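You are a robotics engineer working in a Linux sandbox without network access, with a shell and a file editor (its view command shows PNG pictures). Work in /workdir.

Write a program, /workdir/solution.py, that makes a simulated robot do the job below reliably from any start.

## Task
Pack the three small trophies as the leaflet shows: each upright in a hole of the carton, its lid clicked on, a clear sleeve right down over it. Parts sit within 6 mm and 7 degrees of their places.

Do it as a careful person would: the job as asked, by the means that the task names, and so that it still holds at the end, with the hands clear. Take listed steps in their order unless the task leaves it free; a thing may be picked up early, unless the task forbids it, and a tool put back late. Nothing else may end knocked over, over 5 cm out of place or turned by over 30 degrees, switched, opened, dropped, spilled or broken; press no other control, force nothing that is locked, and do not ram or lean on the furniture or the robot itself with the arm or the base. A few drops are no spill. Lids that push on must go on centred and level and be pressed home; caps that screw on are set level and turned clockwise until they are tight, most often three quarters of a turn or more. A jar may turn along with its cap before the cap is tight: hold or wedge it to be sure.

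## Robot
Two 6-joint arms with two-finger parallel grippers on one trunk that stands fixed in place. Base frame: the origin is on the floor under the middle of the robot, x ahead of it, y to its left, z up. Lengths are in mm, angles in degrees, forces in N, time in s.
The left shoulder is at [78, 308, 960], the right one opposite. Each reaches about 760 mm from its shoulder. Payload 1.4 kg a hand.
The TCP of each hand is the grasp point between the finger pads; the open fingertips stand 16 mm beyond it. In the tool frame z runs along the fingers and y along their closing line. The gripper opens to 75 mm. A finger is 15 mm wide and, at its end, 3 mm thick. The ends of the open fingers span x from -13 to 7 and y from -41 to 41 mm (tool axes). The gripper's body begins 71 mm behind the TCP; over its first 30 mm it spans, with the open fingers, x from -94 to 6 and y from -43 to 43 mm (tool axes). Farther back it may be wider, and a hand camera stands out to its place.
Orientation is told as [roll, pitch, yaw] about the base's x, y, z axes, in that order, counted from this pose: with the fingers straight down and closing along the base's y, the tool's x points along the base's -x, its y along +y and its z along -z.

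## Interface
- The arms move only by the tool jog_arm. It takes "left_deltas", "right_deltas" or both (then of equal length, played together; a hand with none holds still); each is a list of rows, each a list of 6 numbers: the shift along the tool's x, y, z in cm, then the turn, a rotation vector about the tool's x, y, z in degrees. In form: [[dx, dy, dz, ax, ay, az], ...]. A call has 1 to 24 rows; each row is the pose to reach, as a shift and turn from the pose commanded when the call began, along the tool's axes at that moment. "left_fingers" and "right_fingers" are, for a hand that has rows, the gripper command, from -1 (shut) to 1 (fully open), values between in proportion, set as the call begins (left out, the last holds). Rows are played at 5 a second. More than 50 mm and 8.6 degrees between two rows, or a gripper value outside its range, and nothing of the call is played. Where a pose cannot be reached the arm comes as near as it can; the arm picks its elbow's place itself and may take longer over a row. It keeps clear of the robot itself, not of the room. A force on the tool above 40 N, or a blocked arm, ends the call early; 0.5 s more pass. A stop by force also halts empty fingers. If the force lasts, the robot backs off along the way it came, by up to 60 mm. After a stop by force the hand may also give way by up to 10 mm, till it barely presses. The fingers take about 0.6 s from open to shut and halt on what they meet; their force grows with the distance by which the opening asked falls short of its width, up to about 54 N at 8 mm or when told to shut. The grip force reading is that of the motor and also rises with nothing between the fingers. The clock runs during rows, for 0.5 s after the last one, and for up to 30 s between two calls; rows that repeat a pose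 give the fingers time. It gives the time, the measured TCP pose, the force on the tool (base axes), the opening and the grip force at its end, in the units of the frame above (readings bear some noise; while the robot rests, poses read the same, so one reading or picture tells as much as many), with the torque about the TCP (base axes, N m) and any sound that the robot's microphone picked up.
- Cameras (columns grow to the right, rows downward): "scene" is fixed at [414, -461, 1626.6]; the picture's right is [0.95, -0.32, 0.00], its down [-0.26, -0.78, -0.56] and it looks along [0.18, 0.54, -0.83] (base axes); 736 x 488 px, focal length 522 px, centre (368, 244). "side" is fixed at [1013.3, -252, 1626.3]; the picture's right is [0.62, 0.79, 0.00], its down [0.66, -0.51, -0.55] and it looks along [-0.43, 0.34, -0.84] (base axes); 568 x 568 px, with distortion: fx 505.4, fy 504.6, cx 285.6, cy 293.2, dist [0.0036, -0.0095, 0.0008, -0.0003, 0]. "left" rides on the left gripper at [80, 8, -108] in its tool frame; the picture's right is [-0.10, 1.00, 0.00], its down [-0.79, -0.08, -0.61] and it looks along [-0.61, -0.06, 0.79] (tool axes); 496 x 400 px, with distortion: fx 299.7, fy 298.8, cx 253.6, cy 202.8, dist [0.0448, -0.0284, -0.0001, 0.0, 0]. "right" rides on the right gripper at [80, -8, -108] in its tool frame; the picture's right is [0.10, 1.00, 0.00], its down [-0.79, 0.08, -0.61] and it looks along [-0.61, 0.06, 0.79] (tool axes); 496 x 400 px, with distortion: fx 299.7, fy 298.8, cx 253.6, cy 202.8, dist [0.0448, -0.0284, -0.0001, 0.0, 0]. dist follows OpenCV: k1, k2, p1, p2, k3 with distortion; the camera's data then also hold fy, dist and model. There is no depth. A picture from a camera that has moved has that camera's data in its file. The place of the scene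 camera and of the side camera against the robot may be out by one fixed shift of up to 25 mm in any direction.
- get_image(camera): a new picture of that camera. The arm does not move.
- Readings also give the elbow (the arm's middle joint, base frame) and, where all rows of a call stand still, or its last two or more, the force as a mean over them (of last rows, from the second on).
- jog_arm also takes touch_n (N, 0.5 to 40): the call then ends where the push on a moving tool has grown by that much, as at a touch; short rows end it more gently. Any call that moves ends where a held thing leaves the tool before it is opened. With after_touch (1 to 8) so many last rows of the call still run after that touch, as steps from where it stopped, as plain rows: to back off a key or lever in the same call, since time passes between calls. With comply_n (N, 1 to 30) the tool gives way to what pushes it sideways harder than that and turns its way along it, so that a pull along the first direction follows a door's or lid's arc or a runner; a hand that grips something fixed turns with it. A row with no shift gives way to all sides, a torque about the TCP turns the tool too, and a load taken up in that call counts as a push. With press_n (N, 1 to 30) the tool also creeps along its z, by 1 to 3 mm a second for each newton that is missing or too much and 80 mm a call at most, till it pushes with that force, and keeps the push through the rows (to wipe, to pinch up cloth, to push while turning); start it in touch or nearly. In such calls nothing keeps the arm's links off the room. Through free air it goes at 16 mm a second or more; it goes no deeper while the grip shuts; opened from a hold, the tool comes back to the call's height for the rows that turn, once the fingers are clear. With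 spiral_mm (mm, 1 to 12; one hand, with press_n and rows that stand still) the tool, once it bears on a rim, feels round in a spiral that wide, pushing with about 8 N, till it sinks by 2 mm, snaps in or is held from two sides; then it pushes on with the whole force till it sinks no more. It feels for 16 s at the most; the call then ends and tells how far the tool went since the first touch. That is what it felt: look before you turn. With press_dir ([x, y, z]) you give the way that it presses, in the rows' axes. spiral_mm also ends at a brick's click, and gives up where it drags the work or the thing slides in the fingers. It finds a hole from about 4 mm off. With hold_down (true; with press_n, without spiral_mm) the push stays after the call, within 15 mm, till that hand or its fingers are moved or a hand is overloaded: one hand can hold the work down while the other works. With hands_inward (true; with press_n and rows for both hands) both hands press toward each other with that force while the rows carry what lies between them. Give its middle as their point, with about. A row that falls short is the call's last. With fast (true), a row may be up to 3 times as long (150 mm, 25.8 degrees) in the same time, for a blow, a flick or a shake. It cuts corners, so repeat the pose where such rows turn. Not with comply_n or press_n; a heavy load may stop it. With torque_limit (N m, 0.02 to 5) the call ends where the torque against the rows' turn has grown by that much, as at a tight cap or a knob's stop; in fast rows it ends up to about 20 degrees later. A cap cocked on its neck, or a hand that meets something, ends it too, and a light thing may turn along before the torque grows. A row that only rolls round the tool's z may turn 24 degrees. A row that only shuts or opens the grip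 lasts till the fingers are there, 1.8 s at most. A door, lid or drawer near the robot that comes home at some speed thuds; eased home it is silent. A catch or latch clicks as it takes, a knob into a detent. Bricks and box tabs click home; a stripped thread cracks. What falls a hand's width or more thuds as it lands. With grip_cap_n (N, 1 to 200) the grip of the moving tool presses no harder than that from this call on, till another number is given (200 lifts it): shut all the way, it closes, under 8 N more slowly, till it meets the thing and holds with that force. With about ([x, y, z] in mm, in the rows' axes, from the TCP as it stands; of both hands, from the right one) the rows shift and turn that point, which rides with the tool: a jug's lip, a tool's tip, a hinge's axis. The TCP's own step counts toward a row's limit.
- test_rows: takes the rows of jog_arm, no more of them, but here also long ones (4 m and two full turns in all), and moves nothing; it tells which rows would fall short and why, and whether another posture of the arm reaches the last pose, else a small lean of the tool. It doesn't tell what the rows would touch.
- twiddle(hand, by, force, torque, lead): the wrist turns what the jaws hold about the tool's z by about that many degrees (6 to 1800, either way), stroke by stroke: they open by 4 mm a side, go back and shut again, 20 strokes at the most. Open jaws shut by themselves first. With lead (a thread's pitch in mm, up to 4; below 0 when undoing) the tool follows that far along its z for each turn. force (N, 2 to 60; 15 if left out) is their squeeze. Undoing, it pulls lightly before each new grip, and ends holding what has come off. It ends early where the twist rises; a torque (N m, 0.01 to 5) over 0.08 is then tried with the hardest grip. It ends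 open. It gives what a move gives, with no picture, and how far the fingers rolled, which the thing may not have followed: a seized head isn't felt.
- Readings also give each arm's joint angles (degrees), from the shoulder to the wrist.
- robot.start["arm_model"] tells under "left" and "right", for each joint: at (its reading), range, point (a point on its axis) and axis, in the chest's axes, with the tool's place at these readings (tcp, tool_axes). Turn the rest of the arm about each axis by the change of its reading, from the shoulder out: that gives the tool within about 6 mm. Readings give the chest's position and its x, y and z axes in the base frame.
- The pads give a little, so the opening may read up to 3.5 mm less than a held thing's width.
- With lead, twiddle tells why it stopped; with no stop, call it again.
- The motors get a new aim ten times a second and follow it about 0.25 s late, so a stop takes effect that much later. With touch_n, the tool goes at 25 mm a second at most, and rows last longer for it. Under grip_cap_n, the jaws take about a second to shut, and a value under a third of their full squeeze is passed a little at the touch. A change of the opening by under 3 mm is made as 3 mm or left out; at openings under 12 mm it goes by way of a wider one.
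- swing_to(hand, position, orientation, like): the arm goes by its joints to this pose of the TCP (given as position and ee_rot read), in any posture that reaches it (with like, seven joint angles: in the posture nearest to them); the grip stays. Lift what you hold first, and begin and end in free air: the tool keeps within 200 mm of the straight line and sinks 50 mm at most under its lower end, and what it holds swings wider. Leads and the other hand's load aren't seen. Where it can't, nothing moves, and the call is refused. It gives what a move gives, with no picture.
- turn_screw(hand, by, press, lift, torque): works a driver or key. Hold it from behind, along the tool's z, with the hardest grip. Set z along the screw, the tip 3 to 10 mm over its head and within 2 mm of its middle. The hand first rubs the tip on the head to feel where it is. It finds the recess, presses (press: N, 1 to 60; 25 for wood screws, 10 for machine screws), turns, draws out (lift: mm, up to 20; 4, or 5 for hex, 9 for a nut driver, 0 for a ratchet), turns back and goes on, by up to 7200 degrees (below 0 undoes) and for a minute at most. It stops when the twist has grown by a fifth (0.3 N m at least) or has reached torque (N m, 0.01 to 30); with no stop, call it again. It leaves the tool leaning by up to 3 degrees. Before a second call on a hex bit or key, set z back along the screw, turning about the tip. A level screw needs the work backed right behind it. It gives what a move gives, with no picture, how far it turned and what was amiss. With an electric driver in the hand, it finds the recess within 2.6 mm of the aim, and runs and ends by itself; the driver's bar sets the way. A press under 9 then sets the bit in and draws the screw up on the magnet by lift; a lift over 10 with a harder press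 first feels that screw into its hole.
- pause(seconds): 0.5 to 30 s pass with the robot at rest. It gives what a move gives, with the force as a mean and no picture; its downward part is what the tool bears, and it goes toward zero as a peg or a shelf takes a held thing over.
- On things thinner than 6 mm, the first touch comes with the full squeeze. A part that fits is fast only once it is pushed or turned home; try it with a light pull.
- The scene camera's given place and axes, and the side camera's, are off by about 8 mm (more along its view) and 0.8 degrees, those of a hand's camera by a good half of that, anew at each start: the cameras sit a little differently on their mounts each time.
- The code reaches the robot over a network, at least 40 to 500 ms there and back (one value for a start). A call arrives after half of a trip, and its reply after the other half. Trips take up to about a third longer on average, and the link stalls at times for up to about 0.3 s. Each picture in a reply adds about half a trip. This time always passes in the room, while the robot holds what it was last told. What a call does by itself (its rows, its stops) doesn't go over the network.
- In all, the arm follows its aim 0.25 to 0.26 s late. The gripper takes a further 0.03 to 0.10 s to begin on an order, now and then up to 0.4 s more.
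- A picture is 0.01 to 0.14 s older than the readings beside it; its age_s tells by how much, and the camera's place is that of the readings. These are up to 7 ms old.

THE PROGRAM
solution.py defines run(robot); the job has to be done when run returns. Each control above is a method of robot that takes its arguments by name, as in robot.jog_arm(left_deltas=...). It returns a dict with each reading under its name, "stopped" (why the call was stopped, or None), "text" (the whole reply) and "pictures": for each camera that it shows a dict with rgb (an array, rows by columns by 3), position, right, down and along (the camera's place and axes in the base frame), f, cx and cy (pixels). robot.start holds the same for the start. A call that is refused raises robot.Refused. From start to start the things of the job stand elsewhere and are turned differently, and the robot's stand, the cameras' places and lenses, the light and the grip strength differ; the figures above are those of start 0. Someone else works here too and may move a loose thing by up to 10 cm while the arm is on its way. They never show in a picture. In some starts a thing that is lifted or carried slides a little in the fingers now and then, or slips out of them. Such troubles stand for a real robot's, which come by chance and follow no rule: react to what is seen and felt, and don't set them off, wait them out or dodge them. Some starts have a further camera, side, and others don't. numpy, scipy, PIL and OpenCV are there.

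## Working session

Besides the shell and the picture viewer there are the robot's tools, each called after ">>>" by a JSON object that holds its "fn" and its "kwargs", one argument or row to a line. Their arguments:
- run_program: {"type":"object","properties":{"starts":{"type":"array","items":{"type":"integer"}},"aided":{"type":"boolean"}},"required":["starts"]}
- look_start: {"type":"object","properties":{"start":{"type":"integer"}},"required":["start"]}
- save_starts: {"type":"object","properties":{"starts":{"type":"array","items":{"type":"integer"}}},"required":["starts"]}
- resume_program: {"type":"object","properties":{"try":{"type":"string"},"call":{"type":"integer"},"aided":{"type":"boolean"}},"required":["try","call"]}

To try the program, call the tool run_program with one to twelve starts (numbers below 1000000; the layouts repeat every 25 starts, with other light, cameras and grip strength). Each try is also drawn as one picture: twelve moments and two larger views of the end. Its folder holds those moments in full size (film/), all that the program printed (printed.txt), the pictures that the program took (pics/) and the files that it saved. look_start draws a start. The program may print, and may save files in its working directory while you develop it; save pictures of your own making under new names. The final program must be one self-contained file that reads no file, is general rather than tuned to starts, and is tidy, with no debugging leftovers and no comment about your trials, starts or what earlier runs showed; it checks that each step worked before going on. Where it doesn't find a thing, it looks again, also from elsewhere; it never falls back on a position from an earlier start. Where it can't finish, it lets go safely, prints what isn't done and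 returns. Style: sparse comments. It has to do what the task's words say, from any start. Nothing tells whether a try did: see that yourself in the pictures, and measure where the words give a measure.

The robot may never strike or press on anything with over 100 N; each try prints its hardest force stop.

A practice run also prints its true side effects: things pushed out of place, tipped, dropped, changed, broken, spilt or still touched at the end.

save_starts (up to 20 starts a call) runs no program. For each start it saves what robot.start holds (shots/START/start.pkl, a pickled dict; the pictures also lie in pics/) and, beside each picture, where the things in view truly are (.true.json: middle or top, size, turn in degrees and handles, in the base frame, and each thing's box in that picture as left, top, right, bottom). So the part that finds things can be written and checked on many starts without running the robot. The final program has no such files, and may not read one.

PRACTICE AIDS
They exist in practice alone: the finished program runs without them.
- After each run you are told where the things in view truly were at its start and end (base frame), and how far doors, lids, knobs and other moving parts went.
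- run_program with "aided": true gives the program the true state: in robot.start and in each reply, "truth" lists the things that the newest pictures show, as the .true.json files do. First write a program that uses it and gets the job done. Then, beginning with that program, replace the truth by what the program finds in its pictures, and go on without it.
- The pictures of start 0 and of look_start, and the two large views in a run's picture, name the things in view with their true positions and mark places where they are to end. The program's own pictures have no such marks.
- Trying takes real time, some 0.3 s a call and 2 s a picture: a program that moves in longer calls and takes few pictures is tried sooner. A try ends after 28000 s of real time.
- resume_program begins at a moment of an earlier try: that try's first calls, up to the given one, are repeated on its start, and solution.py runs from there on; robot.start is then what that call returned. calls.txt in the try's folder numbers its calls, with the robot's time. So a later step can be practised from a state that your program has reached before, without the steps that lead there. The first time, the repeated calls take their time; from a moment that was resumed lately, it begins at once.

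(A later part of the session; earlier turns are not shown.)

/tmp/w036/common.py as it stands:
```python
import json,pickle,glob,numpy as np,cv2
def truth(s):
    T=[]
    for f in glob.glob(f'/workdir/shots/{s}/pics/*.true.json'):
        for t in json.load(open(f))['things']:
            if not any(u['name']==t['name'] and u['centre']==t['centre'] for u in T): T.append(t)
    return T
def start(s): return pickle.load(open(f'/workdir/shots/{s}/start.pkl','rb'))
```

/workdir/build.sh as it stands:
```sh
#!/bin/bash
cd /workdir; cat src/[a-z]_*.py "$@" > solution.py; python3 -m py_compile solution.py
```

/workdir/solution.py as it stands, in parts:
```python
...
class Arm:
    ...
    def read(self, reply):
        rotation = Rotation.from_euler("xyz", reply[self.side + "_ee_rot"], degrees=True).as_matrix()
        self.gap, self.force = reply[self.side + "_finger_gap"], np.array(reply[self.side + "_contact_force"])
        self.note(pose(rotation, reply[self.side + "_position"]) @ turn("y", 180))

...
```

```bash
cd /workdir && cat src/g_job.py
```

```text
# ---------------------------------------------------------------- the job

GRIP_FORCE = {"trophy": 25, "lid": 200, "sleeve": 16}
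LIFT = {"trophy": 70, "lid": 40, "sleeve": 40}
# Heights over its seat: where a part arrives, and where it passes the hole's mouth, the cup's rim, the ribs or the cell's walls.
HOVER = {"trophy": 52, "lid": 26, "sleeve": 178}
NARROWS = {"trophy": [(29, 14)], "lid": [(10, 1)], "sleeve": [(98, 80), (18, 3)]}
NUDGES = shift([0, 0, -0.5, -0.5], [0, 0, 2, -2])
# What the other hand looks at meanwhile: heights over the seat, radius, and from what distance and elevation.
WATCHED = {"trophy": ((35, 70, 140), 25, 220, 45), "lid": ((-15, 25), 22, 160, 30), "sleeve": ((15, 25, 160), 36, 260, 35)}
# Stances in which a part may be let go on the bench, and their drawbacks.
SET_DOWN = {"trophy": (shift(z=3) @ LYING["trophy"] @ turn("y", [0, 0, 0, -20, -45]), [8, 8, 8, 40, 60]),
            "lid": (shift(z=[0, 8, 13]) @ turn("y", [0, 25, 45]), [0, 3, 6]),
            "sleeve": ([np.eye(4), shift(z=3) @ LYING["sleeve"]], [0, 8])}
MOST_TROUBLES = 20


class Job(Scene):
    def __init__(self, robot):
        super().__init__(robot)
        self.in_a_row = 0

    def look_posts(self, arm, part, tool, gap):
        """Postures just short of a grasp from which the part shows well: one from another angle, then the best."""
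        pitch, back, up = grid([0, -15, 15, -30, 30, -45, 45, -60, 60], [0, 30], [0, 50])
        q = arm.inverse(shift(z=up) @ tool @ turn("y", pitch) @ shift(z=-APPROACH - back))
        able = [0, *np.flatnonzero((arm.room(q) > 3) & (self.clearance(arm, q, gap) > 15))]
        q, pitch, back = q[able], pitch[able], (back + 2 * up)[able]
        views = [self.last_view[arm].imagined(posture, gap) for posture in q]
        side_on = np.array([norm(np.cross(unit(view.frame[:3, 3] - part.middle), part.frame[:3, 2])) for view in views])
        shown = side_on * [len(in_sight(part, view, self.things)[0]) for view in views]
        merit = np.minimum(shown, 70) - np.abs(pitch) / 3 - back / 5
        best = merit.argmax()
        merit += np.minimum(np.abs(pitch - pitch[best]), 30)
        merit[best] -= 30
        return q[[merit.argmax(), best]]

    def grasp(self, arm, part, tool):
        """Takes a part from where it rests, or from the other hand."""
        other, hold = self.other(arm), inv(tool) @ part.frame
        gap = opening(part.kind, inv(hold))
        for _ in range(3):
            views, prior = ([self.picture(other)], gripped(other, 2)) if other.held is part else ([], resting(part, 6))
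            for q in self.look_posts(arm, part, part.frame @ inv(hold), gap):
                self.travel(arm, q, gap)
                views.insert(0, self.picture(arm))
            if self.track(views, [part], [prior]) < 8:
                break
        else:
            raise Trouble(f"the {part.kind} does not keep still")
        tool = part.frame @ inv(hold)
        if lean(inv(tool) @ arm.tool) > 8 or norm((inv(tool) @ arm.tool)[:2, 3]) > 15:
            self.travel(arm, arm.inverse(tool @ shift(z=-APPROACH)))
        for back in (APPROACH / 2, 0):
            arm.glide(tool @ shift(z=-back))
            arm.settle(tool @ shift(z=-back), within=1.3, tries=2)
            if norm(along(tool, -back) - arm.tool[:3, 3]) > 8:
                arm.give_way()
        arm.send([arm.aim], 0, grip_cap_n=GRIP_FORCE[part.kind])
        height = along(inv(hold), 6)[2]
        if abs(arm.gap - width(part.kind, inv(hold))) > 6:
            self.let_go(arm, gap)
            raise Trouble(f"the {arm.side} hand missed the {part.kind}")
        hold = inv(arm.tool) @ part.frame @ shift(z=height)
        centred = shift(*hold[:3, 3] * [1, 0, 1]) @ turn("y", np.degrees(np.arctan2(hold[0, 2], hold[2, 2])))
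        part.frame = arm.tool @ moved_onto(hold, centred) @ shift(z=-height)
        arm.take(part)

    def let_go(self, arm, least_gap=0.0):
        arm.release(max(arm.gap + 20, least_gap))
        arm.glide(arm.tool @ shift(z=-APPROACH))

    def rate_seat(self, arm, part, cell, grips):
        return self.rate(arm, part, self.seat(part.kind, cell), grips, HOVER[part.kind], 6 if part.kind == "lid" else 1)

    def rank_cells(self, kind):
        """A handicap for each open cell: how much harder the others get once it is filled."""
        ghosts = {cell: Thing(kind, self.seat(kind, cell)) for cell in self.open_cells(kind)}

        def effort(cell):
            return np.mean([min(8, self.rate_seat(arm, ghosts[cell], cell, SETTING_HOLDS[kind])[0].min()) for arm in self.arms])

        now, harm = {cell: effort(cell) for cell in ghosts}, {}
        for cell, ghost in ghosts.items():
            self.things.append(ghost)
            harm[cell] = sum(effort(later) - now[later] for later in ghosts if later != cell)
            self.things.pop()
        return harm

    def setting_costs(self, arm, part, cells):
        return np.min([self.rate_seat(arm, part, cell, SETTING_HOLDS[part.kind])[0] + cells[cell] for cell in cells], 0)

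    def ways_to_take(self, part, frame, sets, detours=True):
        """Cost, arm, tool pose and part's frame for each way to get a part to a cell; `sets` are the arms' setting costs."""
        frames = [frame] + [frame @ shift(z=SLEEVE_HEIGHT) @ turn("x", 180)] * int(part.kind == "sleeve" and lean(frame) > 45)
        for arm, frame in itertools.product(self.arms, frames):
            # A part held low has to change hands once, one held high twice; the last resort is to put it down on the way.
            ways = [(SETTING_HOLDS, sets[arm]), (LOW_HOLDS, sets[self.other(arm)].min() + 3.5), (HIGH_HOLDS, sets[arm].min() + 7)]
            for grips, onward in ways[:3 if detours else 1]:
                if part.kind in grips:
                    costs, tools = self.rate(arm, part, frame, grips[part.kind], self.lift(Thing(part.kind, frame)))
                    costs += np.minimum(onward, 20) + self.in_a_row * (self.random.random(len(costs)) + self.random.random())
                    yield costs.min(), arm, tools[costs.argmin()], frame

    def fetch(self, parts, cells):
        """Picks up the part that takes the least trouble to get to one of the cells."""
        sets, options = {arm: self.setting_costs(arm, parts[0], cells) for arm in self.arms}, []
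        for part in parts:
            # A part on the carton goes first, and so does one at the end of the reach while the way to it is free.
            reach = min(norm((part.frame - arm.base)[:2, 3]) for arm in self.arms)
            urgency = 40 * self.over_carton(part) + (max(reach - 715, 0) / 9) ** 2
            options += [(cost - urgency, part, *way) for cost, *way in self.ways_to_take(part, part.frame, sets)]
        cost, part, arm, tool, frame = min(options, key=lambda option: option[0])
        if cost < np.inf:
            part.frame = frame
            self.pick_up(arm, part, tool)
        elif part.kind == "lid" and lean(frame) < 10 and not self.over_carton(part):
            self.rake(part)
        else:
            for arm in self.arms:
                arm.padding /= 3
            raise Trouble(f"no {part.kind} can be reached")

    def pick_up(self, arm, part, tool):
        self.park(self.other(arm))
        self.grasp(arm, part, tool)
        part.home = None if self.over_carton(part) else part.frame
        if part.kind == "sleeve" and part.home is None and lean(part.frame) < 30:
            # A sleeve that hangs askew on a trophy would take it along.
            seat = min((self.seat("sleeve", cell) for cell in range(3)), key=lambda seat: norm(seat[:3, 3] - part.middle))
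            arm.glide(moved_onto(part.frame, shift(z=(part.frame - seat)[2, 3] + 8) @ seat) @ inv(arm.hold), 0.2)
        arm.glide(shift(z=self.lift(part)) @ arm.tool)

    def lift(self, part):
        clear = HOVER[part.kind] + CELL_FLOOR - (part.frame - self.carton.frame)[2, 3]
        return max(LIFT[part.kind], clear * self.over_carton(part))

    def over_carton(self, part):
        return (np.abs(place(inv(self.carton.frame), part.middle)[0, :2]) < [135, 55]).all()

    def hand_over(self, giver, cells):
        taker, part = self.other(giver), giver.held
        if part.kind not in LOW_HOLDS:
            meeting = None
        elif at_top(part.kind, inv(giver.hold)):
            grips = LOW_HOLDS[part.kind]
            meeting = self.meeting(giver, grips, 2 * np.abs(grips[:, 2, 2] - 0.3) + self.setting_costs(giver, part, cells).min())
        else:
            meeting = self.meeting(giver, SETTING_HOLDS[part.kind], self.setting_costs(taker, part, cells))
        if meeting is None:
            return self.put_down(giver, {arm: self.setting_costs(arm, part, cells) for arm in self.arms})
        gives, takes = meeting
        self.park(taker)
        self.travel(giver, giver.inverse(gives))
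        self.grasp(taker, part, giver.tool @ inv(gives) @ takes)
        self.let_go(giver)
        self.park(giver)

    def put_down(self, arm, sets=None):
        """Puts the held part back, or on a free spot; given the arms' setting costs, where it can be taken by a better hold."""
        part, draw, count, options = arm.held, self.random, 4000, []
        stances, drawback = (np.take(column, range(count), 0, mode="wrap") for column in SET_DOWN[part.kind])
        spots = shift(draw.uniform(180, np.where(drawback < 8, 400, 580)), draw.uniform(-90, 130, count))
        frames = self.bench @ spots @ turn("z", draw.uniform(0, 360, count)) @ stances
        if part.home is not None:
            frames[0], drawback[0] = part.home, 70 if sets else -10
        free = self.distance(place(frames, part.skin()) * [1, 1, 0] + along(self.bench, 32) * UP, [part]).min(1)
        for i in np.flatnonzero(free > 5):
            (cost,), (tool,) = self.rate(arm, part, frames[i], inv(arm.hold)[None], 70)
            if cost < np.inf:
                onward = min(25, *(way[0] for way in self.ways_to_take(part, frames[i], sets, detours=False))) if sets else 0
                options.append((cost + onward + drawback[i] + 40 / free[i], tool))
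            if len(options) == 50:
                break
        if not options:
            raise Trouble(f"no room to put the {part.kind} down")
        tool = min(options, key=lambda option: option[0])[1]
        self.park(self.other(arm))
        self.travel(arm, arm.inverse(shift(z=70) @ tool))
        with contextlib.suppress(HeldUp):
            for height in (20, 0):
                arm.glide(shift(z=height) @ tool)
        self.let_go(arm)

    def rake(self, lid):
        """Draws a lid that lies beyond reach nearer, with a sleeve held over it."""
        arm, over, options = min(self.arms, key=lambda arm: norm((lid.frame - arm.base)[:2, 3])), shift(*along(lid.frame, 10)), []
        pull = 65 * unit((arm.base - lid.frame)[:3, 3] * [1, 1, 0])
        for sleeve in (t for t in self.all("sleeve") if t.cell is None):
            costs, tools = self.rate(arm, sleeve, sleeve.frame, SETTING_HOLDS["sleeve"], LIFT["sleeve"])
            costs += self.rate(arm, sleeve, over, SETTING_HOLDS["sleeve"], 50)[0] + norm(sleeve.middle - lid.middle - pull) / 50
            options.append((costs.min(), sleeve, tools[costs.argmin()]))
        cost, sleeve, tool = min(options, key=lambda option: option[0], default=(np.inf, None, None))
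        if cost == np.inf:
            raise Trouble("no lid can be reached")
        self.pick_up(arm, sleeve, tool)
        costs, tools = self.rate(arm, sleeve, over, inv(arm.hold)[None], 50)
        way = arm.line(shift(*pull + 10 * UP) @ tools[0], shift(z=10) @ tools[0])
        if costs[0] < np.inf and self.clearance(arm, way, skip=[lid]).min() > 0:
            self.travel(arm, arm.inverse(shift(z=50) @ tools[0]))
            for step in (-50 * UP, pull, 50 * UP):
                arm.glide(shift(*step) @ arm.tool, 0.25)
            lid.frame = shift(*0.75 * pull) @ lid.frame
        self.put_down(arm)

    def bearer(self, kind, cell):
        return self.placed("trophy", cell) if kind == "lid" else self.carton

    def line_up(self, arm, cell, posts, height, within):
        """Brings the held part over its seat, as the cameras see them; returns the tool's pose at the seat."""
        part, lid = arm.held, self.placed("lid", cell)
        below = [self.bearer(part.kind, cell)] + [lid] * (height == HOVER["sleeve"])
        for _ in range(6):
            surprise = self.track(self.watch(arm, posts), [part, *below], [gripped(arm), *(resting(thing, 4) for thing in below)])
            seat = self.seat(part.kind, cell)
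            if part.kind == "sleeve" and height > SLEEVE_HEIGHT / 2:
                # Till it is over the ribs, a sleeve follows the trophy's lean.
                seat = shift(*0.7 * (lid.frame - seat)[:2, 3]) @ seat
            goal, off = moved_onto(part.frame, seat) @ inv(arm.hold), inv(seat) @ part.frame
            if norm(off[:2, 3]) > 5 or lean(off) > 2:
                arm.glide(shift(z=height) @ goal)
            arm.settle(shift(z=height) @ goal, arm.hold[:3, 3], 0.7 * within)
            if surprise < 5 and norm(off[:2, 3]) < 3 * within and lean(off) < 2 * within:
                return goal
        raise Trouble(f"the {part.kind} will not line up")

    def creep(self, arm, goal, top, bottom):
        """Lowers the held part in small steps; tells whether it got down."""
        for height in np.repeat(np.arange(top - 3, bottom - 1, -3), 2):
            arm.settle(shift(z=height) @ goal, arm.hold[:3, 3], 1.2, 1)
            off = (arm.held.frame - shift(z=height) @ goal @ arm.hold)[:3, 3]
            if off[2] > 4.5 or norm(off[:2]) > 5:
                return False
        if arm.held.kind == "lid":
            arm.press(arm.held.frame[:3, 3], 22)
            return arm.snapped
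        return True

    def lower(self, arm, cell, posts):
        part, hover, arm.snapped = arm.held, HOVER[arm.held.kind], False
        goal = self.line_up(arm, cell, posts, hover, 2.5)
        for top, bottom in NARROWS[part.kind]:
            for nudge in NUDGES:
                arm.glide(shift(z=top) @ goal)
                goal = self.line_up(arm, cell, posts, top, 1.5)
                if self.creep(arm, nudge @ goal, top, bottom):
                    break
                if top > SLEEVE_HEIGHT / 2:
                    # A touch on the ribs may have changed the trophy's lean.
                    arm.glide(shift(z=hover) @ goal)
                    goal = self.line_up(arm, cell, posts, hover, 2.5)
            else:
                raise Trouble(f"the {part.kind} does not go home")
        if part.kind != "lid":
            arm.glide(shift(z=-1.5) @ goal, 0.2)
            if (part.frame - goal @ arm.hold)[2, 3] > 5:
                raise Trouble(f"the {part.kind} does not go right down")

    def watch_posts(self, arm, cell, tool):
        """Two postures from which the other hand sees the held part go into its seat."""
        part, watcher = arm.held, self.other(arm)
        heights, radius, distance, elevation = WATCHED[part.kind]
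        points = place(self.seat(part.kind, cell), np.vstack([radius * SQUARE + z * UP for z in heights]))
        busy = arm.inverse(np.array([*shift(z=HOVER[part.kind] * np.array([0.2, 0, 0.5, 1])) @ tool, tool @ shift(z=-APPROACH)]))
        own, eyes, posts = [part] + [t for t in self.things if t.cell == cell], [(tool @ arm.mount)[:3, 3]], []
        for _ in range(2):
            q = self.viewpoint(self.last_view[watcher], points, distance, elevation, eyes, own, busy)
            if q is not None:
                posts.append(q)
                eyes = [(watcher.forward(q) @ watcher.mount)[:3, 3]]
        return posts

    def set_in(self, arm, cell, tool):
        """Sets the held part in its place while the other hand watches."""
        part, watcher = arm.held, self.other(arm)
        base, hover = self.bearer(part.kind, cell), shift(z=HOVER[part.kind]) @ tool
        self.park(watcher)
        self.travel(arm, arm.inverse(hover))
        posts = self.watch_posts(arm, cell, tool)
        if posts:
            self.travel(watcher, posts[0], OPEN)
        try:
            self.lower(arm, cell, posts)
        except Trouble:
            if not (part.kind == "lid" and arm.snapped):
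                arm.glide(shift(z=max(hover[2, 3] - arm.tool[2, 3], 5)) @ arm.tool)
                raise
        part.frame = moved_onto(part.frame, self.seat(part.kind, cell))
        self.let_go(arm)
        part.cell = cell
        self.track(self.watch(arm, posts), [part, base], [resting(part, 1.5, 5), resting(base, 3)])
        if not (part.kind == "lid" or self.seated(part, cell)):
            part.cell = None
            raise Trouble(f"the {part.kind} did not stay in its place")

    def advance(self, kind):
        """Takes the next step toward having one more part of a kind in its place."""
        cells, arm = self.rank_cells(kind), next((arm for arm in self.arms if arm.held), None)
        if arm is None:
            parts = [part for part in self.all(kind) if part.cell is None]
            if not parts:
                raise Trouble(f"a {kind} is nowhere to be seen")
            return self.fetch([part for part in parts if self.over_carton(part)] or parts, cells)
        if arm.held.kind != kind or self.in_a_row == 3:
            return self.put_down(arm)
        rated = {cell: self.rate_seat(arm, arm.held, cell, inv(arm.hold)[None]) for cell in cells}
        cell = min(cells, key=lambda cell: rated[cell][0][0] + cells[cell])
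        costs, tools = rated[cell]
        return self.set_in(arm, cell, tools[0]) if costs[0] < np.inf else self.hand_over(arm, cells)

    def pack(self):
        self.explore()
        troubles, fresh = 0, False
        for _ in range(70):
            try:
                if not fresh:
                    self.take_stock(widely=self.in_a_row > 1)
                    fresh = True
                kinds = [kind for kind in PARTS if self.open_cells(kind)]
                if not kinds:
                    return
                # While a part cannot be had, the other cells are finished, which also makes room.
                in_hand = [arm.held.kind for arm in self.arms if arm.held and arm.held.kind in kinds]
                self.advance((in_hand or kinds)[-1 if self.in_a_row > 2 else 0])
                self.in_a_row = 0
            except Trouble as trouble:
                print(f"Trying again: {trouble}.")
                troubles, self.in_a_row, fresh = troubles + 1, self.in_a_row + 1, False
                if troubles > MOST_TROUBLES or self.in_a_row > 6:
                    break
        raise Trouble("too much went wrong")

    def withdraw(self):
        for arm in sorted(self.arms, key=lambda arm: arm.held is not None):
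            with contextlib.suppress(Trouble):
                if arm.held:
                    self.put_down(arm)
                self.park(arm)


def run(robot):
    job = Job(robot)
    try:
        job.pack()
    except (Trouble, robot.Refused) as trouble:
        print(f"Giving up: {trouble}.")
    job.withdraw()
    missing = [f"{kind} in cell {cell + 1}" for kind in PARTS for cell in range(3) if not job.placed(kind, cell)]
    print("Not done: " + ", ".join(missing) + "." if missing else "All three trophies are packed.")
```

```bash
cd /workdir && python3 - <<'EOF'
import glob
fs=sorted(glob.glob('src/[a-z]_*.py'))
for i,f in enumerate(fs):
    s=open(f).read().strip('\n')+'\n'+('\n\n' if i<len(fs)-1 else '')
    open(f,'w').write(s)
EOF
./build.sh; awk 'length>130{print FILENAME": "FNR": "length}' solution.py; grep -n -B4 -A2 '^# -----' solution.py | cut -c1-80; wc -l solution.py; python3 -m pyflakes solution.py 2>&1 | head; export OMP_NUM_THREADS=1; (time timeout 550 python3 fake.py "[0,22]" 2>&1 | tail -15) 2>&1
```

```text
47-class HeldUp(Trouble):
48-    """An arm met something on its way."""
49-
50-
51:# ---------------------------------------------------------------- geometry
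52-
53-def pose(rotation=np.eye(3), position=(0, 0, 0)):
--
169-    def middle(self):
170-        return along(self.frame, SHAPES[self.kind][-1][2] / 2 if self.kind i
171-
172-
173:# ---------------------------------------------------------------- arms
174-
175-class Arm:
--
428-        self.held = thing
429-        raise Trouble(f"the {self.side} hand does not open")
430-
431-
432:# ---------------------------------------------------------------- pictures 
433-
434-def camera_frame(picture):
--
690-            x -= np.linalg.solve(curvature, slope)
691-        self.reckoned(errors)
692-
693-
694:# ---------------------------------------------------------------- finding t
695-
696-# What is seen of the turned parts: lower height, its radius, upper height, 
--
981-        results.append((thing.evidence, thing.frame))
982-    return max(results, key=lambda result: result[0])[1], pivot, spread
983-
984-
985:# ---------------------------------------------------------------- planning
986-
987-def grip(height, tilt, azimuth=0.0, depth=0.0):
--
1183-                return gives[i], takes[i]
1184-        return None
1185-
1186-
1187:# ---------------------------------------------------------------- keeping 
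1188-
1189-PARTS = ("trophy", "lid", "sleeve")
--
1388-                arm.take(arm.held)
1389-        return max(norm(thing.middle - Thing(thing.kind, frame).middle) for
1390-
1391-
1392:# ---------------------------------------------------------------- the job
1393-
1394-GRIP_FORCE = {"trophy": 25, "lid": 200, "sleeve": 16}
1740 solution.py
python3.13: No module named pyflakes
0  tL^-55>0 tL_85 tR^55>1 tL_85 tR^50>2 lL^57>2 lR^51>1 lR^54>0 sR^60>2 sR^70>0 sR^70>1(c3) 513s 27
22  tL^-55>0(w446) tL_95 tR^65>2 tL_95 tR^45>1 lR^51>2 lR^54>1 sR^80 PUT[0, 0, 0] lR^54>0 sR^60>2 sR^70>0 sR^80>1(c3) 554s 27

real	0m54.361s
user	0m53.668s
sys	0m1.136s
```

```bash
cd /workdir && export OMP_NUM_THREADS=1; cat sv3.py; (time timeout 550 python3 sv3.py 042_start345 2>&1 | tail -25) 2>&1; diff <(cat /tmp/src_042/[a-z]_*.py) <(cat src/[a-z]_*.py) | wc -l
```

```text
# sv3.py runs : redo logged surveys, compare with the logged result
__name__0=__name__; __name__='x'
exec(open('sv.py').read())
__name__=__name__0
def three(run):
    out=[]; S=load(run)[1]; I=[i for i,s in enumerate(S) if s['what']=='survey']
    for k,i in enumerate(I[:3]):
        J,V=redo(run,k); nx=next((s for s in S[i+1:] if s['what']!='view'),None)
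        old=[Thing(a,b) for a,b,c in nx['things']] if nx else []
        out.append(f'{run[9:]}.{k} {len(V)}v '+' '.join(f'{t.kind[:2]}{t.evidence:.1f}'+('' if t.among([o for o in old if o.kind==t.kind]) else '*') if t.seen else t.kind[:2] for t in J.things[1:])+('' if len(J.things)==11 else ' MISSING'))
    return out
if __name__=='__main__':
    runs=[os.path.basename(p) for a in sys.argv[1:] for p in sorted(glob.glob(f'runs/{a}*'))]
    print('\n'.join(sum(Pool(2).map(three,runs,1),[])))
345.0 15v ca15.2 tr8.3 tr6.6 tr4.6 sl6.3 sl4.9 sl4.1 li10.0 li7.5 li6.5
345.1 5v ca5.2 sl tr tr tr sl li li li sl
345.2 5v ca5.1 sl tr tr tr sl li li li MISSING

real	0m58.782s
user	0m58.722s
sys	0m0.444s
228
```

```bash
cd /workdir && ./build.sh && rm -rf /tmp/src_043 && cp -r src /tmp/src_043 && md5sum solution.py && grep -nE 'open\(|pickle|truth|imwrite|np\.save' solution.py; tail -12 solution.py
```

```text
d50e679780b2fb0a3879f765340612e3  solution.py
                self.park(arm)


def run(robot):
    job = Job(robot)
    try:
        job.pack()
    except (Trouble, robot.Refused) as trouble:
        print(f"Giving up: {trouble}.")
    job.withdraw()
    missing = [f"{kind} in cell {cell + 1}" for kind in PARTS for cell in range(3) if not job.placed(kind, cell)]
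    print("Not done: " + ", ".join(missing) + "." if missing else "All three trophies are packed.")
```

>>> {"fn": "run_program", "kwargs": {
  "starts": [350,353,357,360,363,367,371,373]
}}

```text
start 350: the program ran to its end; ended at 833 s after 537 calls; force stops 0; side effects: none; picture: runs/043_start350/film.png
truly, at the start (base frame, mm): three-cell carton middle [503.0, -9.0, 761.0], turned -86.0 degrees; small trophy middle [509.0, 378.0, 771.0], turned 173.0 degrees; clear sleeve middle [483.0, -299.0, 826.0], turned -83.0 degrees; small trophy middle [514.0, 297.0, 771.0], turned 10.0 degrees; clear sleeve middle [584.0, -288.0, 826.0], turned -83.0 degrees; small trophy middle [514.0, 216.0, 771.0], turned -170.0 degrees; clear sleeve middle [685.0, -276.0, 826.0], turned -83.0 degrees; small lid middle [484.0, -207.0, 765.0], turned -83.0 degrees; small lid middle [574.0, -196.0, 765.0], turned -83.0 degrees; small lid middle [663.0, -186.0, 765.0], turned -83.0 degrees; champion plate middle [427.0, 521.0, 777.0], turned -85.0 degrees; slotted block middle [427.0, 521.0, 757.0], turned -85.0 degrees; small crate middle [513.0, 297.0, 772.0], turned -88.0 degrees; two-handled cup middle [527.0, 519.0, 778.0], turned -85.0 degrees; sleeve tray middle [580.0, -248.0, 748.0], turned -83.0 degrees; knobbed lid middle [441.0, 642.0, 761.0], turned -85.0 degrees
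truly, at the end (base frame, mm): three-cell carton middle [502.0, -10.0, 761.0], turned -86.0 degrees; small trophy middle [503.0, -90.0, 820.0], turned 172.0 degrees; clear sleeve middle [507.0, -92.0, 848.0], turned -56.0 degrees; small trophy middle [496.0, 75.0, 820.0], turned 86.0 degrees; clear sleeve middle [496.0, 71.0, 848.0], turned -53.0 degrees; small trophy middle [497.0, -8.0, 821.0], turned 147.0 degrees; clear sleeve middle [500.0, -12.0, 848.0], turned -18.0 degrees; small lid middle [500.0, -11.0, 908.0], turned -70.0 degrees; small lid middle [496.0, 71.0, 908.0], turned -45.0 degrees; small lid middle [507.0, -91.0, 908.0], turned -55.0 degrees; champion plate middle [427.0, 521.0, 777.0], turned -85.0 degrees; small crate middle [513.0, 297.0, 772.0], turned -88.0 degrees; slotted block middle [427.0, 521.0, 757.0], turned -85.0 degrees; two-handled cup middle [527.0, 519.0, 778.0], turned -85.0 degrees; folded yellow t-shirt middle [630.0, -496.0, 794.0], turned -85.0 degrees; sleeve tray middle [580.0, -248.0, 748.0], turned -83.0 degrees
All three trophies are packed.

start 353: the program ran to its end; ended at 970 s after 575 calls; force stops 0; side effects: none; picture: runs/043_start353/film.png
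truly, at the start (base frame, mm): three-cell carton middle [492.0, -32.0, 753.0], turned -96.0 degrees; small trophy middle [503.0, 348.0, 763.0], turned 173.0 degrees; clear sleeve middle [389.0, -320.0, 818.0], turned -90.0 degrees; small trophy middle [507.0, 267.0, 763.0], turned 10.0 degrees; clear sleeve middle [491.0, -320.0, 818.0], turned -90.0 degrees; small trophy middle [507.0, 185.0, 763.0], turned -170.0 degrees; clear sleeve middle [593.0, -320.0, 818.0], turned -90.0 degrees; small lid middle [401.0, -228.0, 757.0], turned -90.0 degrees; small lid middle [491.0, -228.0, 757.0], turned -90.0 degrees; small lid middle [581.0, -228.0, 757.0], turned -90.0 degrees; champion plate middle [423.0, 511.0, 769.0], turned -92.0 degrees; folded yellow t-shirt middle [496.0, -524.0, 786.0], turned -92.0 degrees; folded yellow t-shirt middle [504.0, -518.0, 765.0], turned -91.0 degrees; slotted block middle [423.0, 511.0, 748.0], turned -92.0 degrees; sleeve tray middle [491.0, -280.0, 740.0], turned -90.0 degrees; folded yellow t-shirt middle [495.0, -526.0, 744.0], turned -94.0 degrees
truly, at the end (base frame, mm): three-cell carton middle [489.0, -33.0, 753.0], turned -95.0 degrees; small trophy middle [478.0, -112.0, 812.0], turned 144.0 degrees; clear sleeve middle [480.0, -114.0, 840.0], turned -66.0 degrees; small trophy middle [497.0, 52.0, 812.0], turned 83.0 degrees; clear sleeve middle [496.0, 48.0, 840.0], turned -61.0 degrees; small trophy middle [486.0, -29.0, 812.0], turned 117.0 degrees; clear sleeve middle [486.0, -36.0, 840.0], turned -19.0 degrees; small lid middle [481.0, -115.0, 900.0], turned -57.0 degrees; small lid middle [488.0, -34.0, 900.0], turned -57.0 degrees; small lid middle [496.0, 47.0, 900.0], turned -36.0 degrees; champion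 plate middle [423.0, 511.0, 769.0], turned -92.0 degrees; folded yellow t-shirt middle [496.0, -524.0, 786.0], turned -92.0 degrees; small crate middle [506.0, 266.0, 764.0], turned -89.0 degrees; slotted block middle [423.0, 511.0, 748.0], turned -92.0 degrees; two-handled cup middle [523.0, 497.0, 770.0], turned -92.0 degrees; folded yellow t-shirt middle [504.0, -518.0, 765.0], turned -91.0 degrees
Trying again: the carton is not where it was.
All three trophies are packed.

start 357: the program ran to its end; ended at 1058 s after 651 calls; force stops 0; side effects: none; picture: runs/043_start357/film.png
truly, at the start (base frame, mm): three-cell carton middle [504.0, -48.0, 765.0], turned -86.0 degrees; small trophy middle [551.0, 332.0, 775.0], turned 175.0 degrees; clear sleeve middle [498.0, -331.0, 830.0], turned -91.0 degrees; small trophy middle [559.0, 251.0, 775.0], turned 12.0 degrees; clear sleeve middle [600.0, -333.0, 830.0], turned -91.0 degrees; small trophy middle [561.0, 169.0, 775.0], turned -168.0 degrees; clear sleeve middle [702.0, -336.0, 830.0], turned -91.0 degrees; small lid middle [512.0, -239.0, 769.0], turned -91.0 degrees; small lid middle [602.0, -241.0, 769.0], turned -91.0 degrees; small lid middle [692.0, -244.0, 769.0], turned -91.0 degrees; champion plate middle [473.0, 491.0, 781.0], turned -90.0 degrees; slotted block middle [473.0, 491.0, 760.0], turned -90.0 degrees; two-handled cup middle [573.0, 482.0, 782.0], turned -90.0 degrees; small crate middle [557.0, 251.0, 776.0], turned -86.0 degrees; knobbed lid middle [497.0, 612.0, 765.0], turned -90.0 degrees; sleeve tray middle [601.0, -293.0, 752.0], turned -91.0 degrees
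truly, at the end (base frame, mm): three-cell carton middle [590.0, -39.0, 765.0], turned -87.0 degrees; small trophy middle [586.0, -37.0, 824.0], turned 147.0 degrees; clear sleeve middle [593.0, -121.0, 852.0], turned -72.0 degrees; small trophy middle [581.0, 39.0, 824.0], turned -144.0 degrees; clear sleeve middle [585.0, 41.0, 852.0], turned -66.0 degrees; small trophy middle [589.0, -118.0, 824.0], turned 152.0 degrees; clear sleeve middle [588.0, -39.0, 852.0], turned -87.0 degrees; small lid middle [589.0, -39.0, 911.0], turned -52.0 degrees; small lid middle [585.0, 42.0, 911.0], turned -52.0 degrees; small lid middle [593.0, -120.0, 911.0], turned -57.0 degrees; champion plate middle [473.0, 491.0, 781.0], turned -90.0 degrees; slotted block middle [473.0, 491.0, 760.0], turned -90.0 degrees; small crate middle [557.0, 251.0, 776.0], turned -86.0 degrees; two-handled cup middle [573.0, 482.0, 782.0], turned -90.0 degrees; folded yellow t-shirt middle [597.0, -538.0, 798.0], turned -89.0 degrees; sleeve tray middle [601.0, -293.0, 752.0], turned -91.0 degrees
Trying again: the carton is not where it was.
Trying again: no trophy can be reached.
All three trophies are packed.

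start 360: the program ran to its end; ended at 759 s after 519 calls; force stops 0; side effects: none; picture: runs/043_start360/film.png
truly, at the start (base frame, mm): three-cell carton middle [466.0, -75.0, 753.0], turned -117.0 degrees; small trophy middle [515.0, 300.0, 763.0], turned 166.0 degrees; clear sleeve middle [409.0, -364.0, 818.0], turned -46.0 degrees; small trophy middle [509.0, 219.0, 763.0], turned 3.0 degrees; clear sleeve middle [519.0, -378.0, 818.0], turned -100.0 degrees; small trophy middle [498.0, 138.0, 763.0], turned -177.0 degrees; clear sleeve middle [619.0, -396.0, 818.0], turned -100.0 degrees; small lid middle [446.0, -272.0, 757.0], turned -100.0 degrees; small lid middle [534.0, -288.0, 757.0], turned -100.0 degrees; small lid middle [623.0, -303.0, 757.0], turned -100.0 degrees; champion plate middle [476.0, 459.0, 769.0], turned -96.0 degrees; slotted block middle [476.0, 459.0, 748.0], turned -96.0 degrees; small crate middle [508.0, 219.0, 764.0], turned -96.0 degrees; two-handled cup middle [575.0, 439.0, 770.0], turned -96.0 degrees; folded yellow t-shirt middle [484.0, -578.0, 786.0], turned -96.0 degrees; sleeve tray middle [525.0, -339.0, 740.0], turned -100.0 degrees
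truly, at the end (base frame, mm): three-cell carton middle [466.0, -75.0, 753.0], turned -117.0 degrees; small trophy middle [425.0, -144.0, 812.0], turned 142.0 degrees; clear sleeve middle [430.0, -149.0, 840.0], turned -16.0 degrees; small trophy middle [502.0, 2.0, 812.0], turned 82.0 degrees; clear sleeve middle [498.0, -4.0, 840.0], turned -61.0 degrees; small trophy middle [460.0, -75.0, 812.0], turned 180.0 degrees; clear sleeve middle [462.0, -76.0, 840.0], turned -35.0 degrees; small lid middle [465.0, -76.0, 899.0], turned -55.0 degrees; small lid middle [429.0, -147.0, 899.0], turned -59.0 degrees; small lid middle [501.0, -2.0, 899.0], turned -47.0 degrees; champion plate middle [476.0, 459.0, 769.0], turned -96.0 degrees; slotted block middle [476.0, 459.0, 748.0], turned -96.0 degrees; small crate middle [508.0, 219.0, 764.0], turned -96.0 degrees; sleeve tray middle [525.0, -339.0, 740.0], turned -100.0 degrees; folded yellow t-shirt middle [484.0, -578.0, 786.0], turned -96.0 degrees; two-handled cup middle [575.0, 439.0, 770.0], turned -96.0 degrees
All three trophies are packed.

start 363: the program ran to its end; ended at 715 s after 513 calls; force stops 0; side effects: none; picture: runs/043_start363/film.png
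truly, at the start (base frame, mm): three-cell carton middle [385.0, 1.0, 757.0], turned -93.0 degrees; small trophy middle [431.0, 394.0, 767.0], turned 168.0 degrees; clear sleeve middle [355.0, -279.0, 822.0], turned -89.0 degrees; small trophy middle [429.0, 313.0, 767.0], turned 5.0 degrees; clear sleeve middle [457.0, -277.0, 822.0], turned -89.0 degrees; small trophy middle [422.0, 232.0, 767.0], turned -175.0 degrees; clear sleeve middle [559.0, -275.0, 822.0], turned -89.0 degrees; small lid middle [365.0, -187.0, 761.0], turned -89.0 degrees; small lid middle [455.0, -185.0, 761.0], turned -89.0 degrees; small lid middle [545.0, -184.0, 761.0], turned -89.0 degrees; small crate middle [428.0, 313.0, 768.0], turned -93.0 degrees; champion plate middle [363.0, 543.0, 773.0], turned -90.0 degrees; slotted block middle [363.0, 543.0, 753.0], turned -90.0 degrees; two-handled cup middle [463.0, 534.0, 774.0], turned -90.0 degrees; folded yellow t-shirt middle [484.0, -487.0, 790.0], turned -90.0 degrees; sleeve tray middle [456.0, -237.0, 744.0], turned -89.0 degrees
truly, at the end (base frame, mm): three-cell carton middle [385.0, 1.0, 757.0], turned -93.0 degrees; small trophy middle [376.0, -82.0, 817.0], turned -158.0 degrees; clear sleeve middle [382.0, -81.0, 844.0], turned -56.0 degrees; small trophy middle [390.0, 86.0, 817.0], turned 75.0 degrees; clear sleeve middle [388.0, 80.0, 844.0], turned -45.0 degrees; small trophy middle [382.0, -2.0, 817.0], turned -139.0 degrees; clear sleeve middle [383.0, 0.0, 844.0], turned -17.0 degrees; small lid middle [389.0, 82.0, 904.0], turned -32.0 degrees; small lid middle [380.0, -80.0, 904.0], turned -41.0 degrees; small lid middle [385.0, 1.0, 904.0], turned -44.0 degrees; small crate middle [428.0, 313.0, 768.0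], turned -93.0 degrees; folded yellow t-shirt middle [484.0, -487.0, 790.0], turned -90.0 degrees; champion plate middle [363.0, 543.0, 773.0], turned -90.0 degrees; folded yellow t-shirt middle [492.0, -481.0, 769.0], turned -88.0 degrees; two-handled cup middle [463.0, 534.0, 774.0], turned -90.0 degrees; sleeve tray middle [456.0, -237.0, 744.0], turned -89.0 degrees
All three trophies are packed.

start 367: the program ran to its end; ended at 929 s after 568 calls; force stops 0; side effects: none; picture: runs/043_start367/film.png
truly, at the start (base frame, mm): three-cell carton middle [368.0, 8.0, 754.0], turned -91.0 degrees; small trophy middle [427.0, 393.0, 764.0], turned 161.0 degrees; clear sleeve middle [323.0, -279.0, 819.0], turned -93.0 degrees; small trophy middle [416.0, 313.0, 764.0], turned -1.0 degrees; clear sleeve middle [425.0, -284.0, 819.0], turned -93.0 degrees; small trophy middle [399.0, 233.0, 764.0], turned 179.0 degrees; clear sleeve middle [527.0, -289.0, 819.0], turned -93.0 degrees; small lid middle [340.0, -188.0, 758.0], turned -93.0 degrees; small lid middle [429.0, -192.0, 758.0], turned -93.0 degrees; small lid middle [519.0, -197.0, 758.0], turned -93.0 degrees; small crate middle [415.0, 313.0, 765.0], turned -100.0 degrees; sleeve tray middle [427.0, -244.0, 741.0], turned -93.0 degrees; champion plate middle [360.0, 557.0, 770.0], turned -96.0 degrees; folded yellow t-shirt middle [367.0, -480.0, 787.0], turned -96.0 degrees; slotted block middle [360.0, 557.0, 750.0], turned -96.0 degrees; two-handled cup middle [459.0, 536.0, 771.0], turned -96.0 degrees
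truly, at the end (base frame, mm): three-cell carton middle [367.0, 8.0, 754.0], turned -92.0 degrees; small trophy middle [360.0, -73.0, 814.0], turned -176.0 degrees; clear sleeve middle [368.0, 88.0, 841.0], turned 9.0 degrees; small trophy middle [372.0, 93.0, 814.0], turned 73.0 degrees; clear sleeve middle [365.0, 6.0, 841.0], turned -22.0 degrees; small trophy middle [362.0, 10.0, 814.0], turned 150.0 degrees; clear sleeve middle [363.0, -74.0, 841.0], turned -68.0 degrees; small lid middle [370.0, 89.0, 901.0], turned -32.0 degrees; small lid middle [364.0, -73.0, 901.0], turned -57.0 degrees; small lid middle [366.0, 7.0, 901.0], turned -76.0 degrees; folded yellow t-shirt middle [367.0, -480.0, 787.0], turned -96.0 degrees; small crate middle [415.0, 313.0, 765.0], turned -100.0 degrees; folded yellow t-shirt middle [375.0, -476.0, 766.0], turned -95.0 degrees; folded yellow t-shirt middle [366.0, -483.0, 745.0], turned -97.0 degrees; champion plate middle [360.0, 557.0, 770.0], turned -96.0 degrees; two-handled cup middle [459.0, 536.0, 771.0], turned -96.0 degrees
Trying again: a sleeve slipped from the right hand.
All three trophies are packed.

start 371: the program ran to its end; ended at 967 s after 644 calls; force stops 0; side effects: none; picture: runs/043_start371/film.png
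truly, at the start (base frame, mm): three-cell carton middle [417.0, 55.0, 752.0], turned -87.0 degrees; small trophy middle [424.0, 435.0, 762.0], turned 180.0 degrees; clear sleeve middle [396.0, -227.0, 817.0], turned -88.0 degrees; small trophy middle [438.0, 355.0, 762.0], turned 17.0 degrees; clear sleeve middle [498.0, -224.0, 817.0], turned -88.0 degrees; small trophy middle [447.0, 274.0, 762.0], turned -163.0 degrees; clear sleeve middle [600.0, -221.0, 817.0], turned -88.0 degrees; small lid middle [405.0, -134.0, 756.0], turned -88.0 degrees; small lid middle [495.0, -132.0, 756.0], turned -88.0 degrees; small lid middle [585.0, -129.0, 756.0], turned -88.0 degrees; folded yellow t-shirt middle [494.0, -432.0, 785.0], turned -87.0 degrees; folded yellow t-shirt middle [502.0, -426.0, 763.0], turned -86.0 degrees; sleeve tray middle [497.0, -184.0, 739.0], turned -88.0 degrees; folded yellow t-shirt middle [494.0, -435.0, 743.0], turned -88.0 degrees; small crate middle [437.0, 355.0, 763.0], turned -82.0 degrees
truly, at the end (base frame, mm): three-cell carton middle [416.0, 55.0, 752.0], turned -87.0 degrees; small trophy middle [415.0, -25.0, 811.0], turned 169.0 degrees; clear sleeve middle [419.0, -25.0, 839.0], turned -64.0 degrees; small trophy middle [413.0, 140.0, 811.0], turned 81.0 degrees; clear sleeve middle [410.0, 135.0, 839.0], turned -40.0 degrees; small trophy middle [411.0, 55.0, 811.0], turned 162.0 degrees; clear sleeve middle [414.0, 52.0, 839.0], turned -17.0 degrees; small lid middle [412.0, 136.0, 898.0], turned -59.0 degrees; small lid middle [414.0, 53.0, 899.0], turned -41.0 degrees; small lid middle [420.0, -26.0, 898.0], turned -49.0 degrees; small crate middle [437.0, 355.0, 763.0], turned -82.0 degrees; folded yellow t-shirt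 middle [494.0, -432.0, 785.0], turned -87.0 degrees; folded yellow t-shirt middle [502.0, -426.0, 763.0], turned -86.0 degrees; folded yellow t-shirt middle [494.0, -435.0, 743.0], turned -88.0 degrees; champion plate middle [322.0, 590.0, 768.0], turned -87.0 degrees; two-handled cup middle [422.0, 586.0, 769.0], turned -87.0 degrees
Trying again: the sleeve does not go home.
All three trophies are packed.

start 373: the program ran to its end; ended at 721 s after 515 calls; force stops 0; side effects: none; picture: runs/043_start373/film.png
truly, at the start (base frame, mm): three-cell carton middle [439.0, 43.0, 758.0], turned -85.0 degrees; small trophy middle [422.0, 424.0, 768.0], turned 179.0 degrees; clear sleeve middle [454.0, -246.0, 823.0], turned -85.0 degrees; small trophy middle [435.0, 344.0, 768.0], turned 16.0 degrees; clear sleeve middle [546.0, -233.0, 823.0], turned -84.0 degrees; small trophy middle [443.0, 262.0, 768.0], turned -164.0 degrees; clear sleeve middle [658.0, -228.0, 823.0], turned -85.0 degrees; small lid middle [458.0, -153.0, 762.0], turned -85.0 degrees; small lid middle [548.0, -145.0, 762.0], turned -85.0 degrees; small lid middle [638.0, -138.0, 762.0], turned -85.0 degrees; small crate middle [434.0, 343.0, 769.0], turned -83.0 degrees; champion plate middle [361.0, 571.0, 774.0], turned -84.0 degrees; slotted block middle [361.0, 571.0, 753.0], turned -84.0 degrees; two-handled cup middle [461.0, 570.0, 775.0], turned -84.0 degrees; sleeve tray middle [552.0, -197.0, 745.0], turned -85.0 degrees; knobbed lid middle [374.0, 693.0, 758.0], turned -84.0 degrees
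truly, at the end (base frame, mm): three-cell carton middle [436.0, 42.0, 758.0], turned -86.0 degrees; small trophy middle [437.0, -38.0, 817.0], turned 172.0 degrees; clear sleeve middle [440.0, -38.0, 845.0], turned -59.0 degrees; small trophy middle [430.0, 127.0, 817.0], turned 91.0 degrees; clear sleeve middle [430.0, 123.0, 845.0], turned -42.0 degrees; small trophy middle [430.0, 41.0, 817.0], turned -180.0 degrees; clear sleeve middle [434.0, 39.0, 845.0], turned -18.0 degrees; small lid middle [441.0, -39.0, 904.0], turned -38.0 degrees; small lid middle [431.0, 122.0, 904.0], turned -98.0 degrees; small lid middle [434.0, 39.0, 904.0], turned -34.0 degrees; small crate middle [434.0, 343.0, 769.0], turned -83.0 degrees; champion plate middle [361.0, 571.0, 774.0], turned -84.0 degrees; folded yellow t-shirt middle [576.0, -444.0, 791.0], turned -84.0 degrees; two-handled cup middle [461.0, 570.0, 775.0], turned -84.0 degrees; folded yellow t-shirt middle [583.0, -438.0, 769.0], turned -83.0 degrees; slotted block middle [361.0, 571.0, 753.0], turned -84.0 degrees
All three trophies are packed.
```

View /workdir/runs/043_start357/film.png

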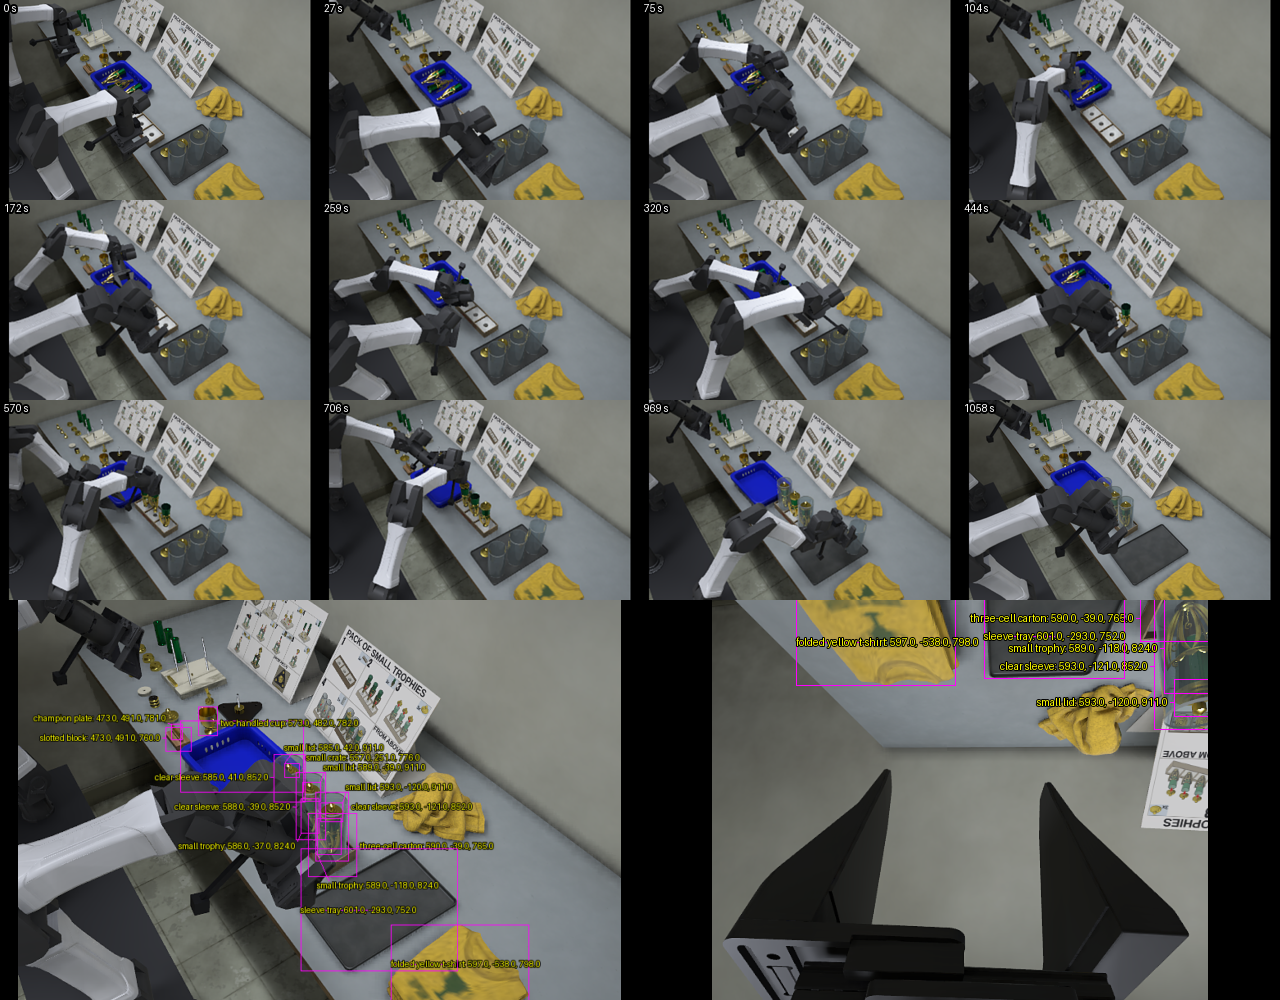

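View /workdir/runs/043_start371/film.png

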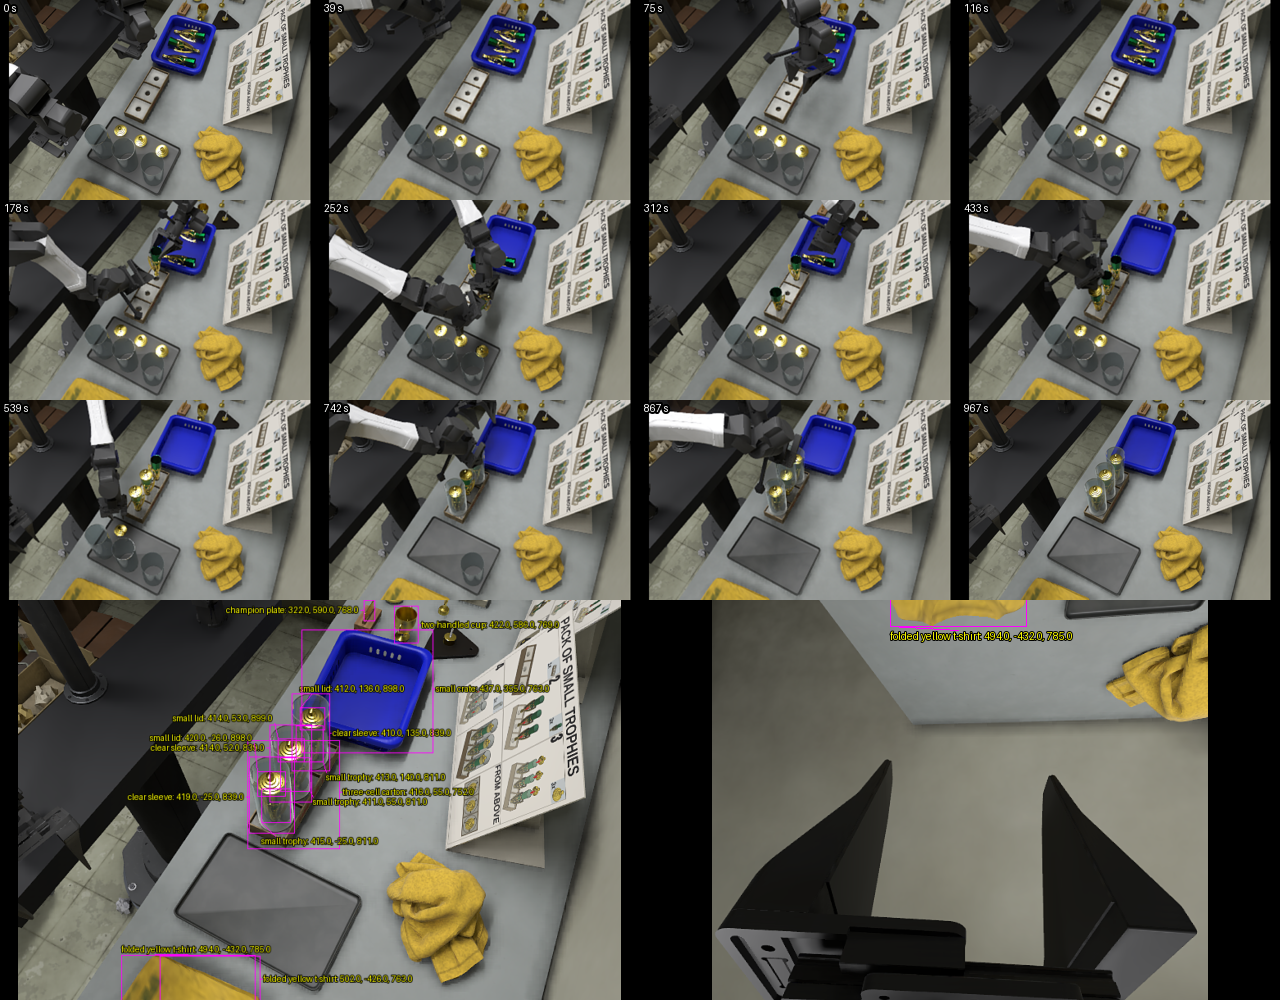

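```bash
cd /workdir/runs; ls 043_start367; head -5 043_start367/calls.txt | cut -c1-300; for r in 043_*; do echo "$r: $(grep -ciE 'click' $r/calls.txt) clicks, $(grep -ciE 'thud' $r/calls.txt) thuds, $(grep -ciE 'stop' $r/calls.txt) stops"; done; grep -iE 'thud|stop|left the' 043_*/calls.txt | cut -c1-260 | head -20
```

```text
calls.txt
film
film.png
pics
printed.txt
solution.py
1 2.0 s jog_arm
2 4.1 s jog_arm
3 6.6 s jog_arm
4 6.8 s get_image
5 9.4 s jog_arm
043_start350: 0 clicks, 0 thuds, 0 stops
043_start353: 0 clicks, 0 thuds, 0 stops
043_start357: 0 clicks, 0 thuds, 0 stops
043_start360: 0 clicks, 0 thuds, 0 stops
043_start363: 0 clicks, 0 thuds, 0 stops
043_start367: 0 clicks, 0 thuds, 0 stops
043_start371: 0 clicks, 0 thuds, 0 stops
043_start373: 0 clicks, 0 thuds, 0 stops
```

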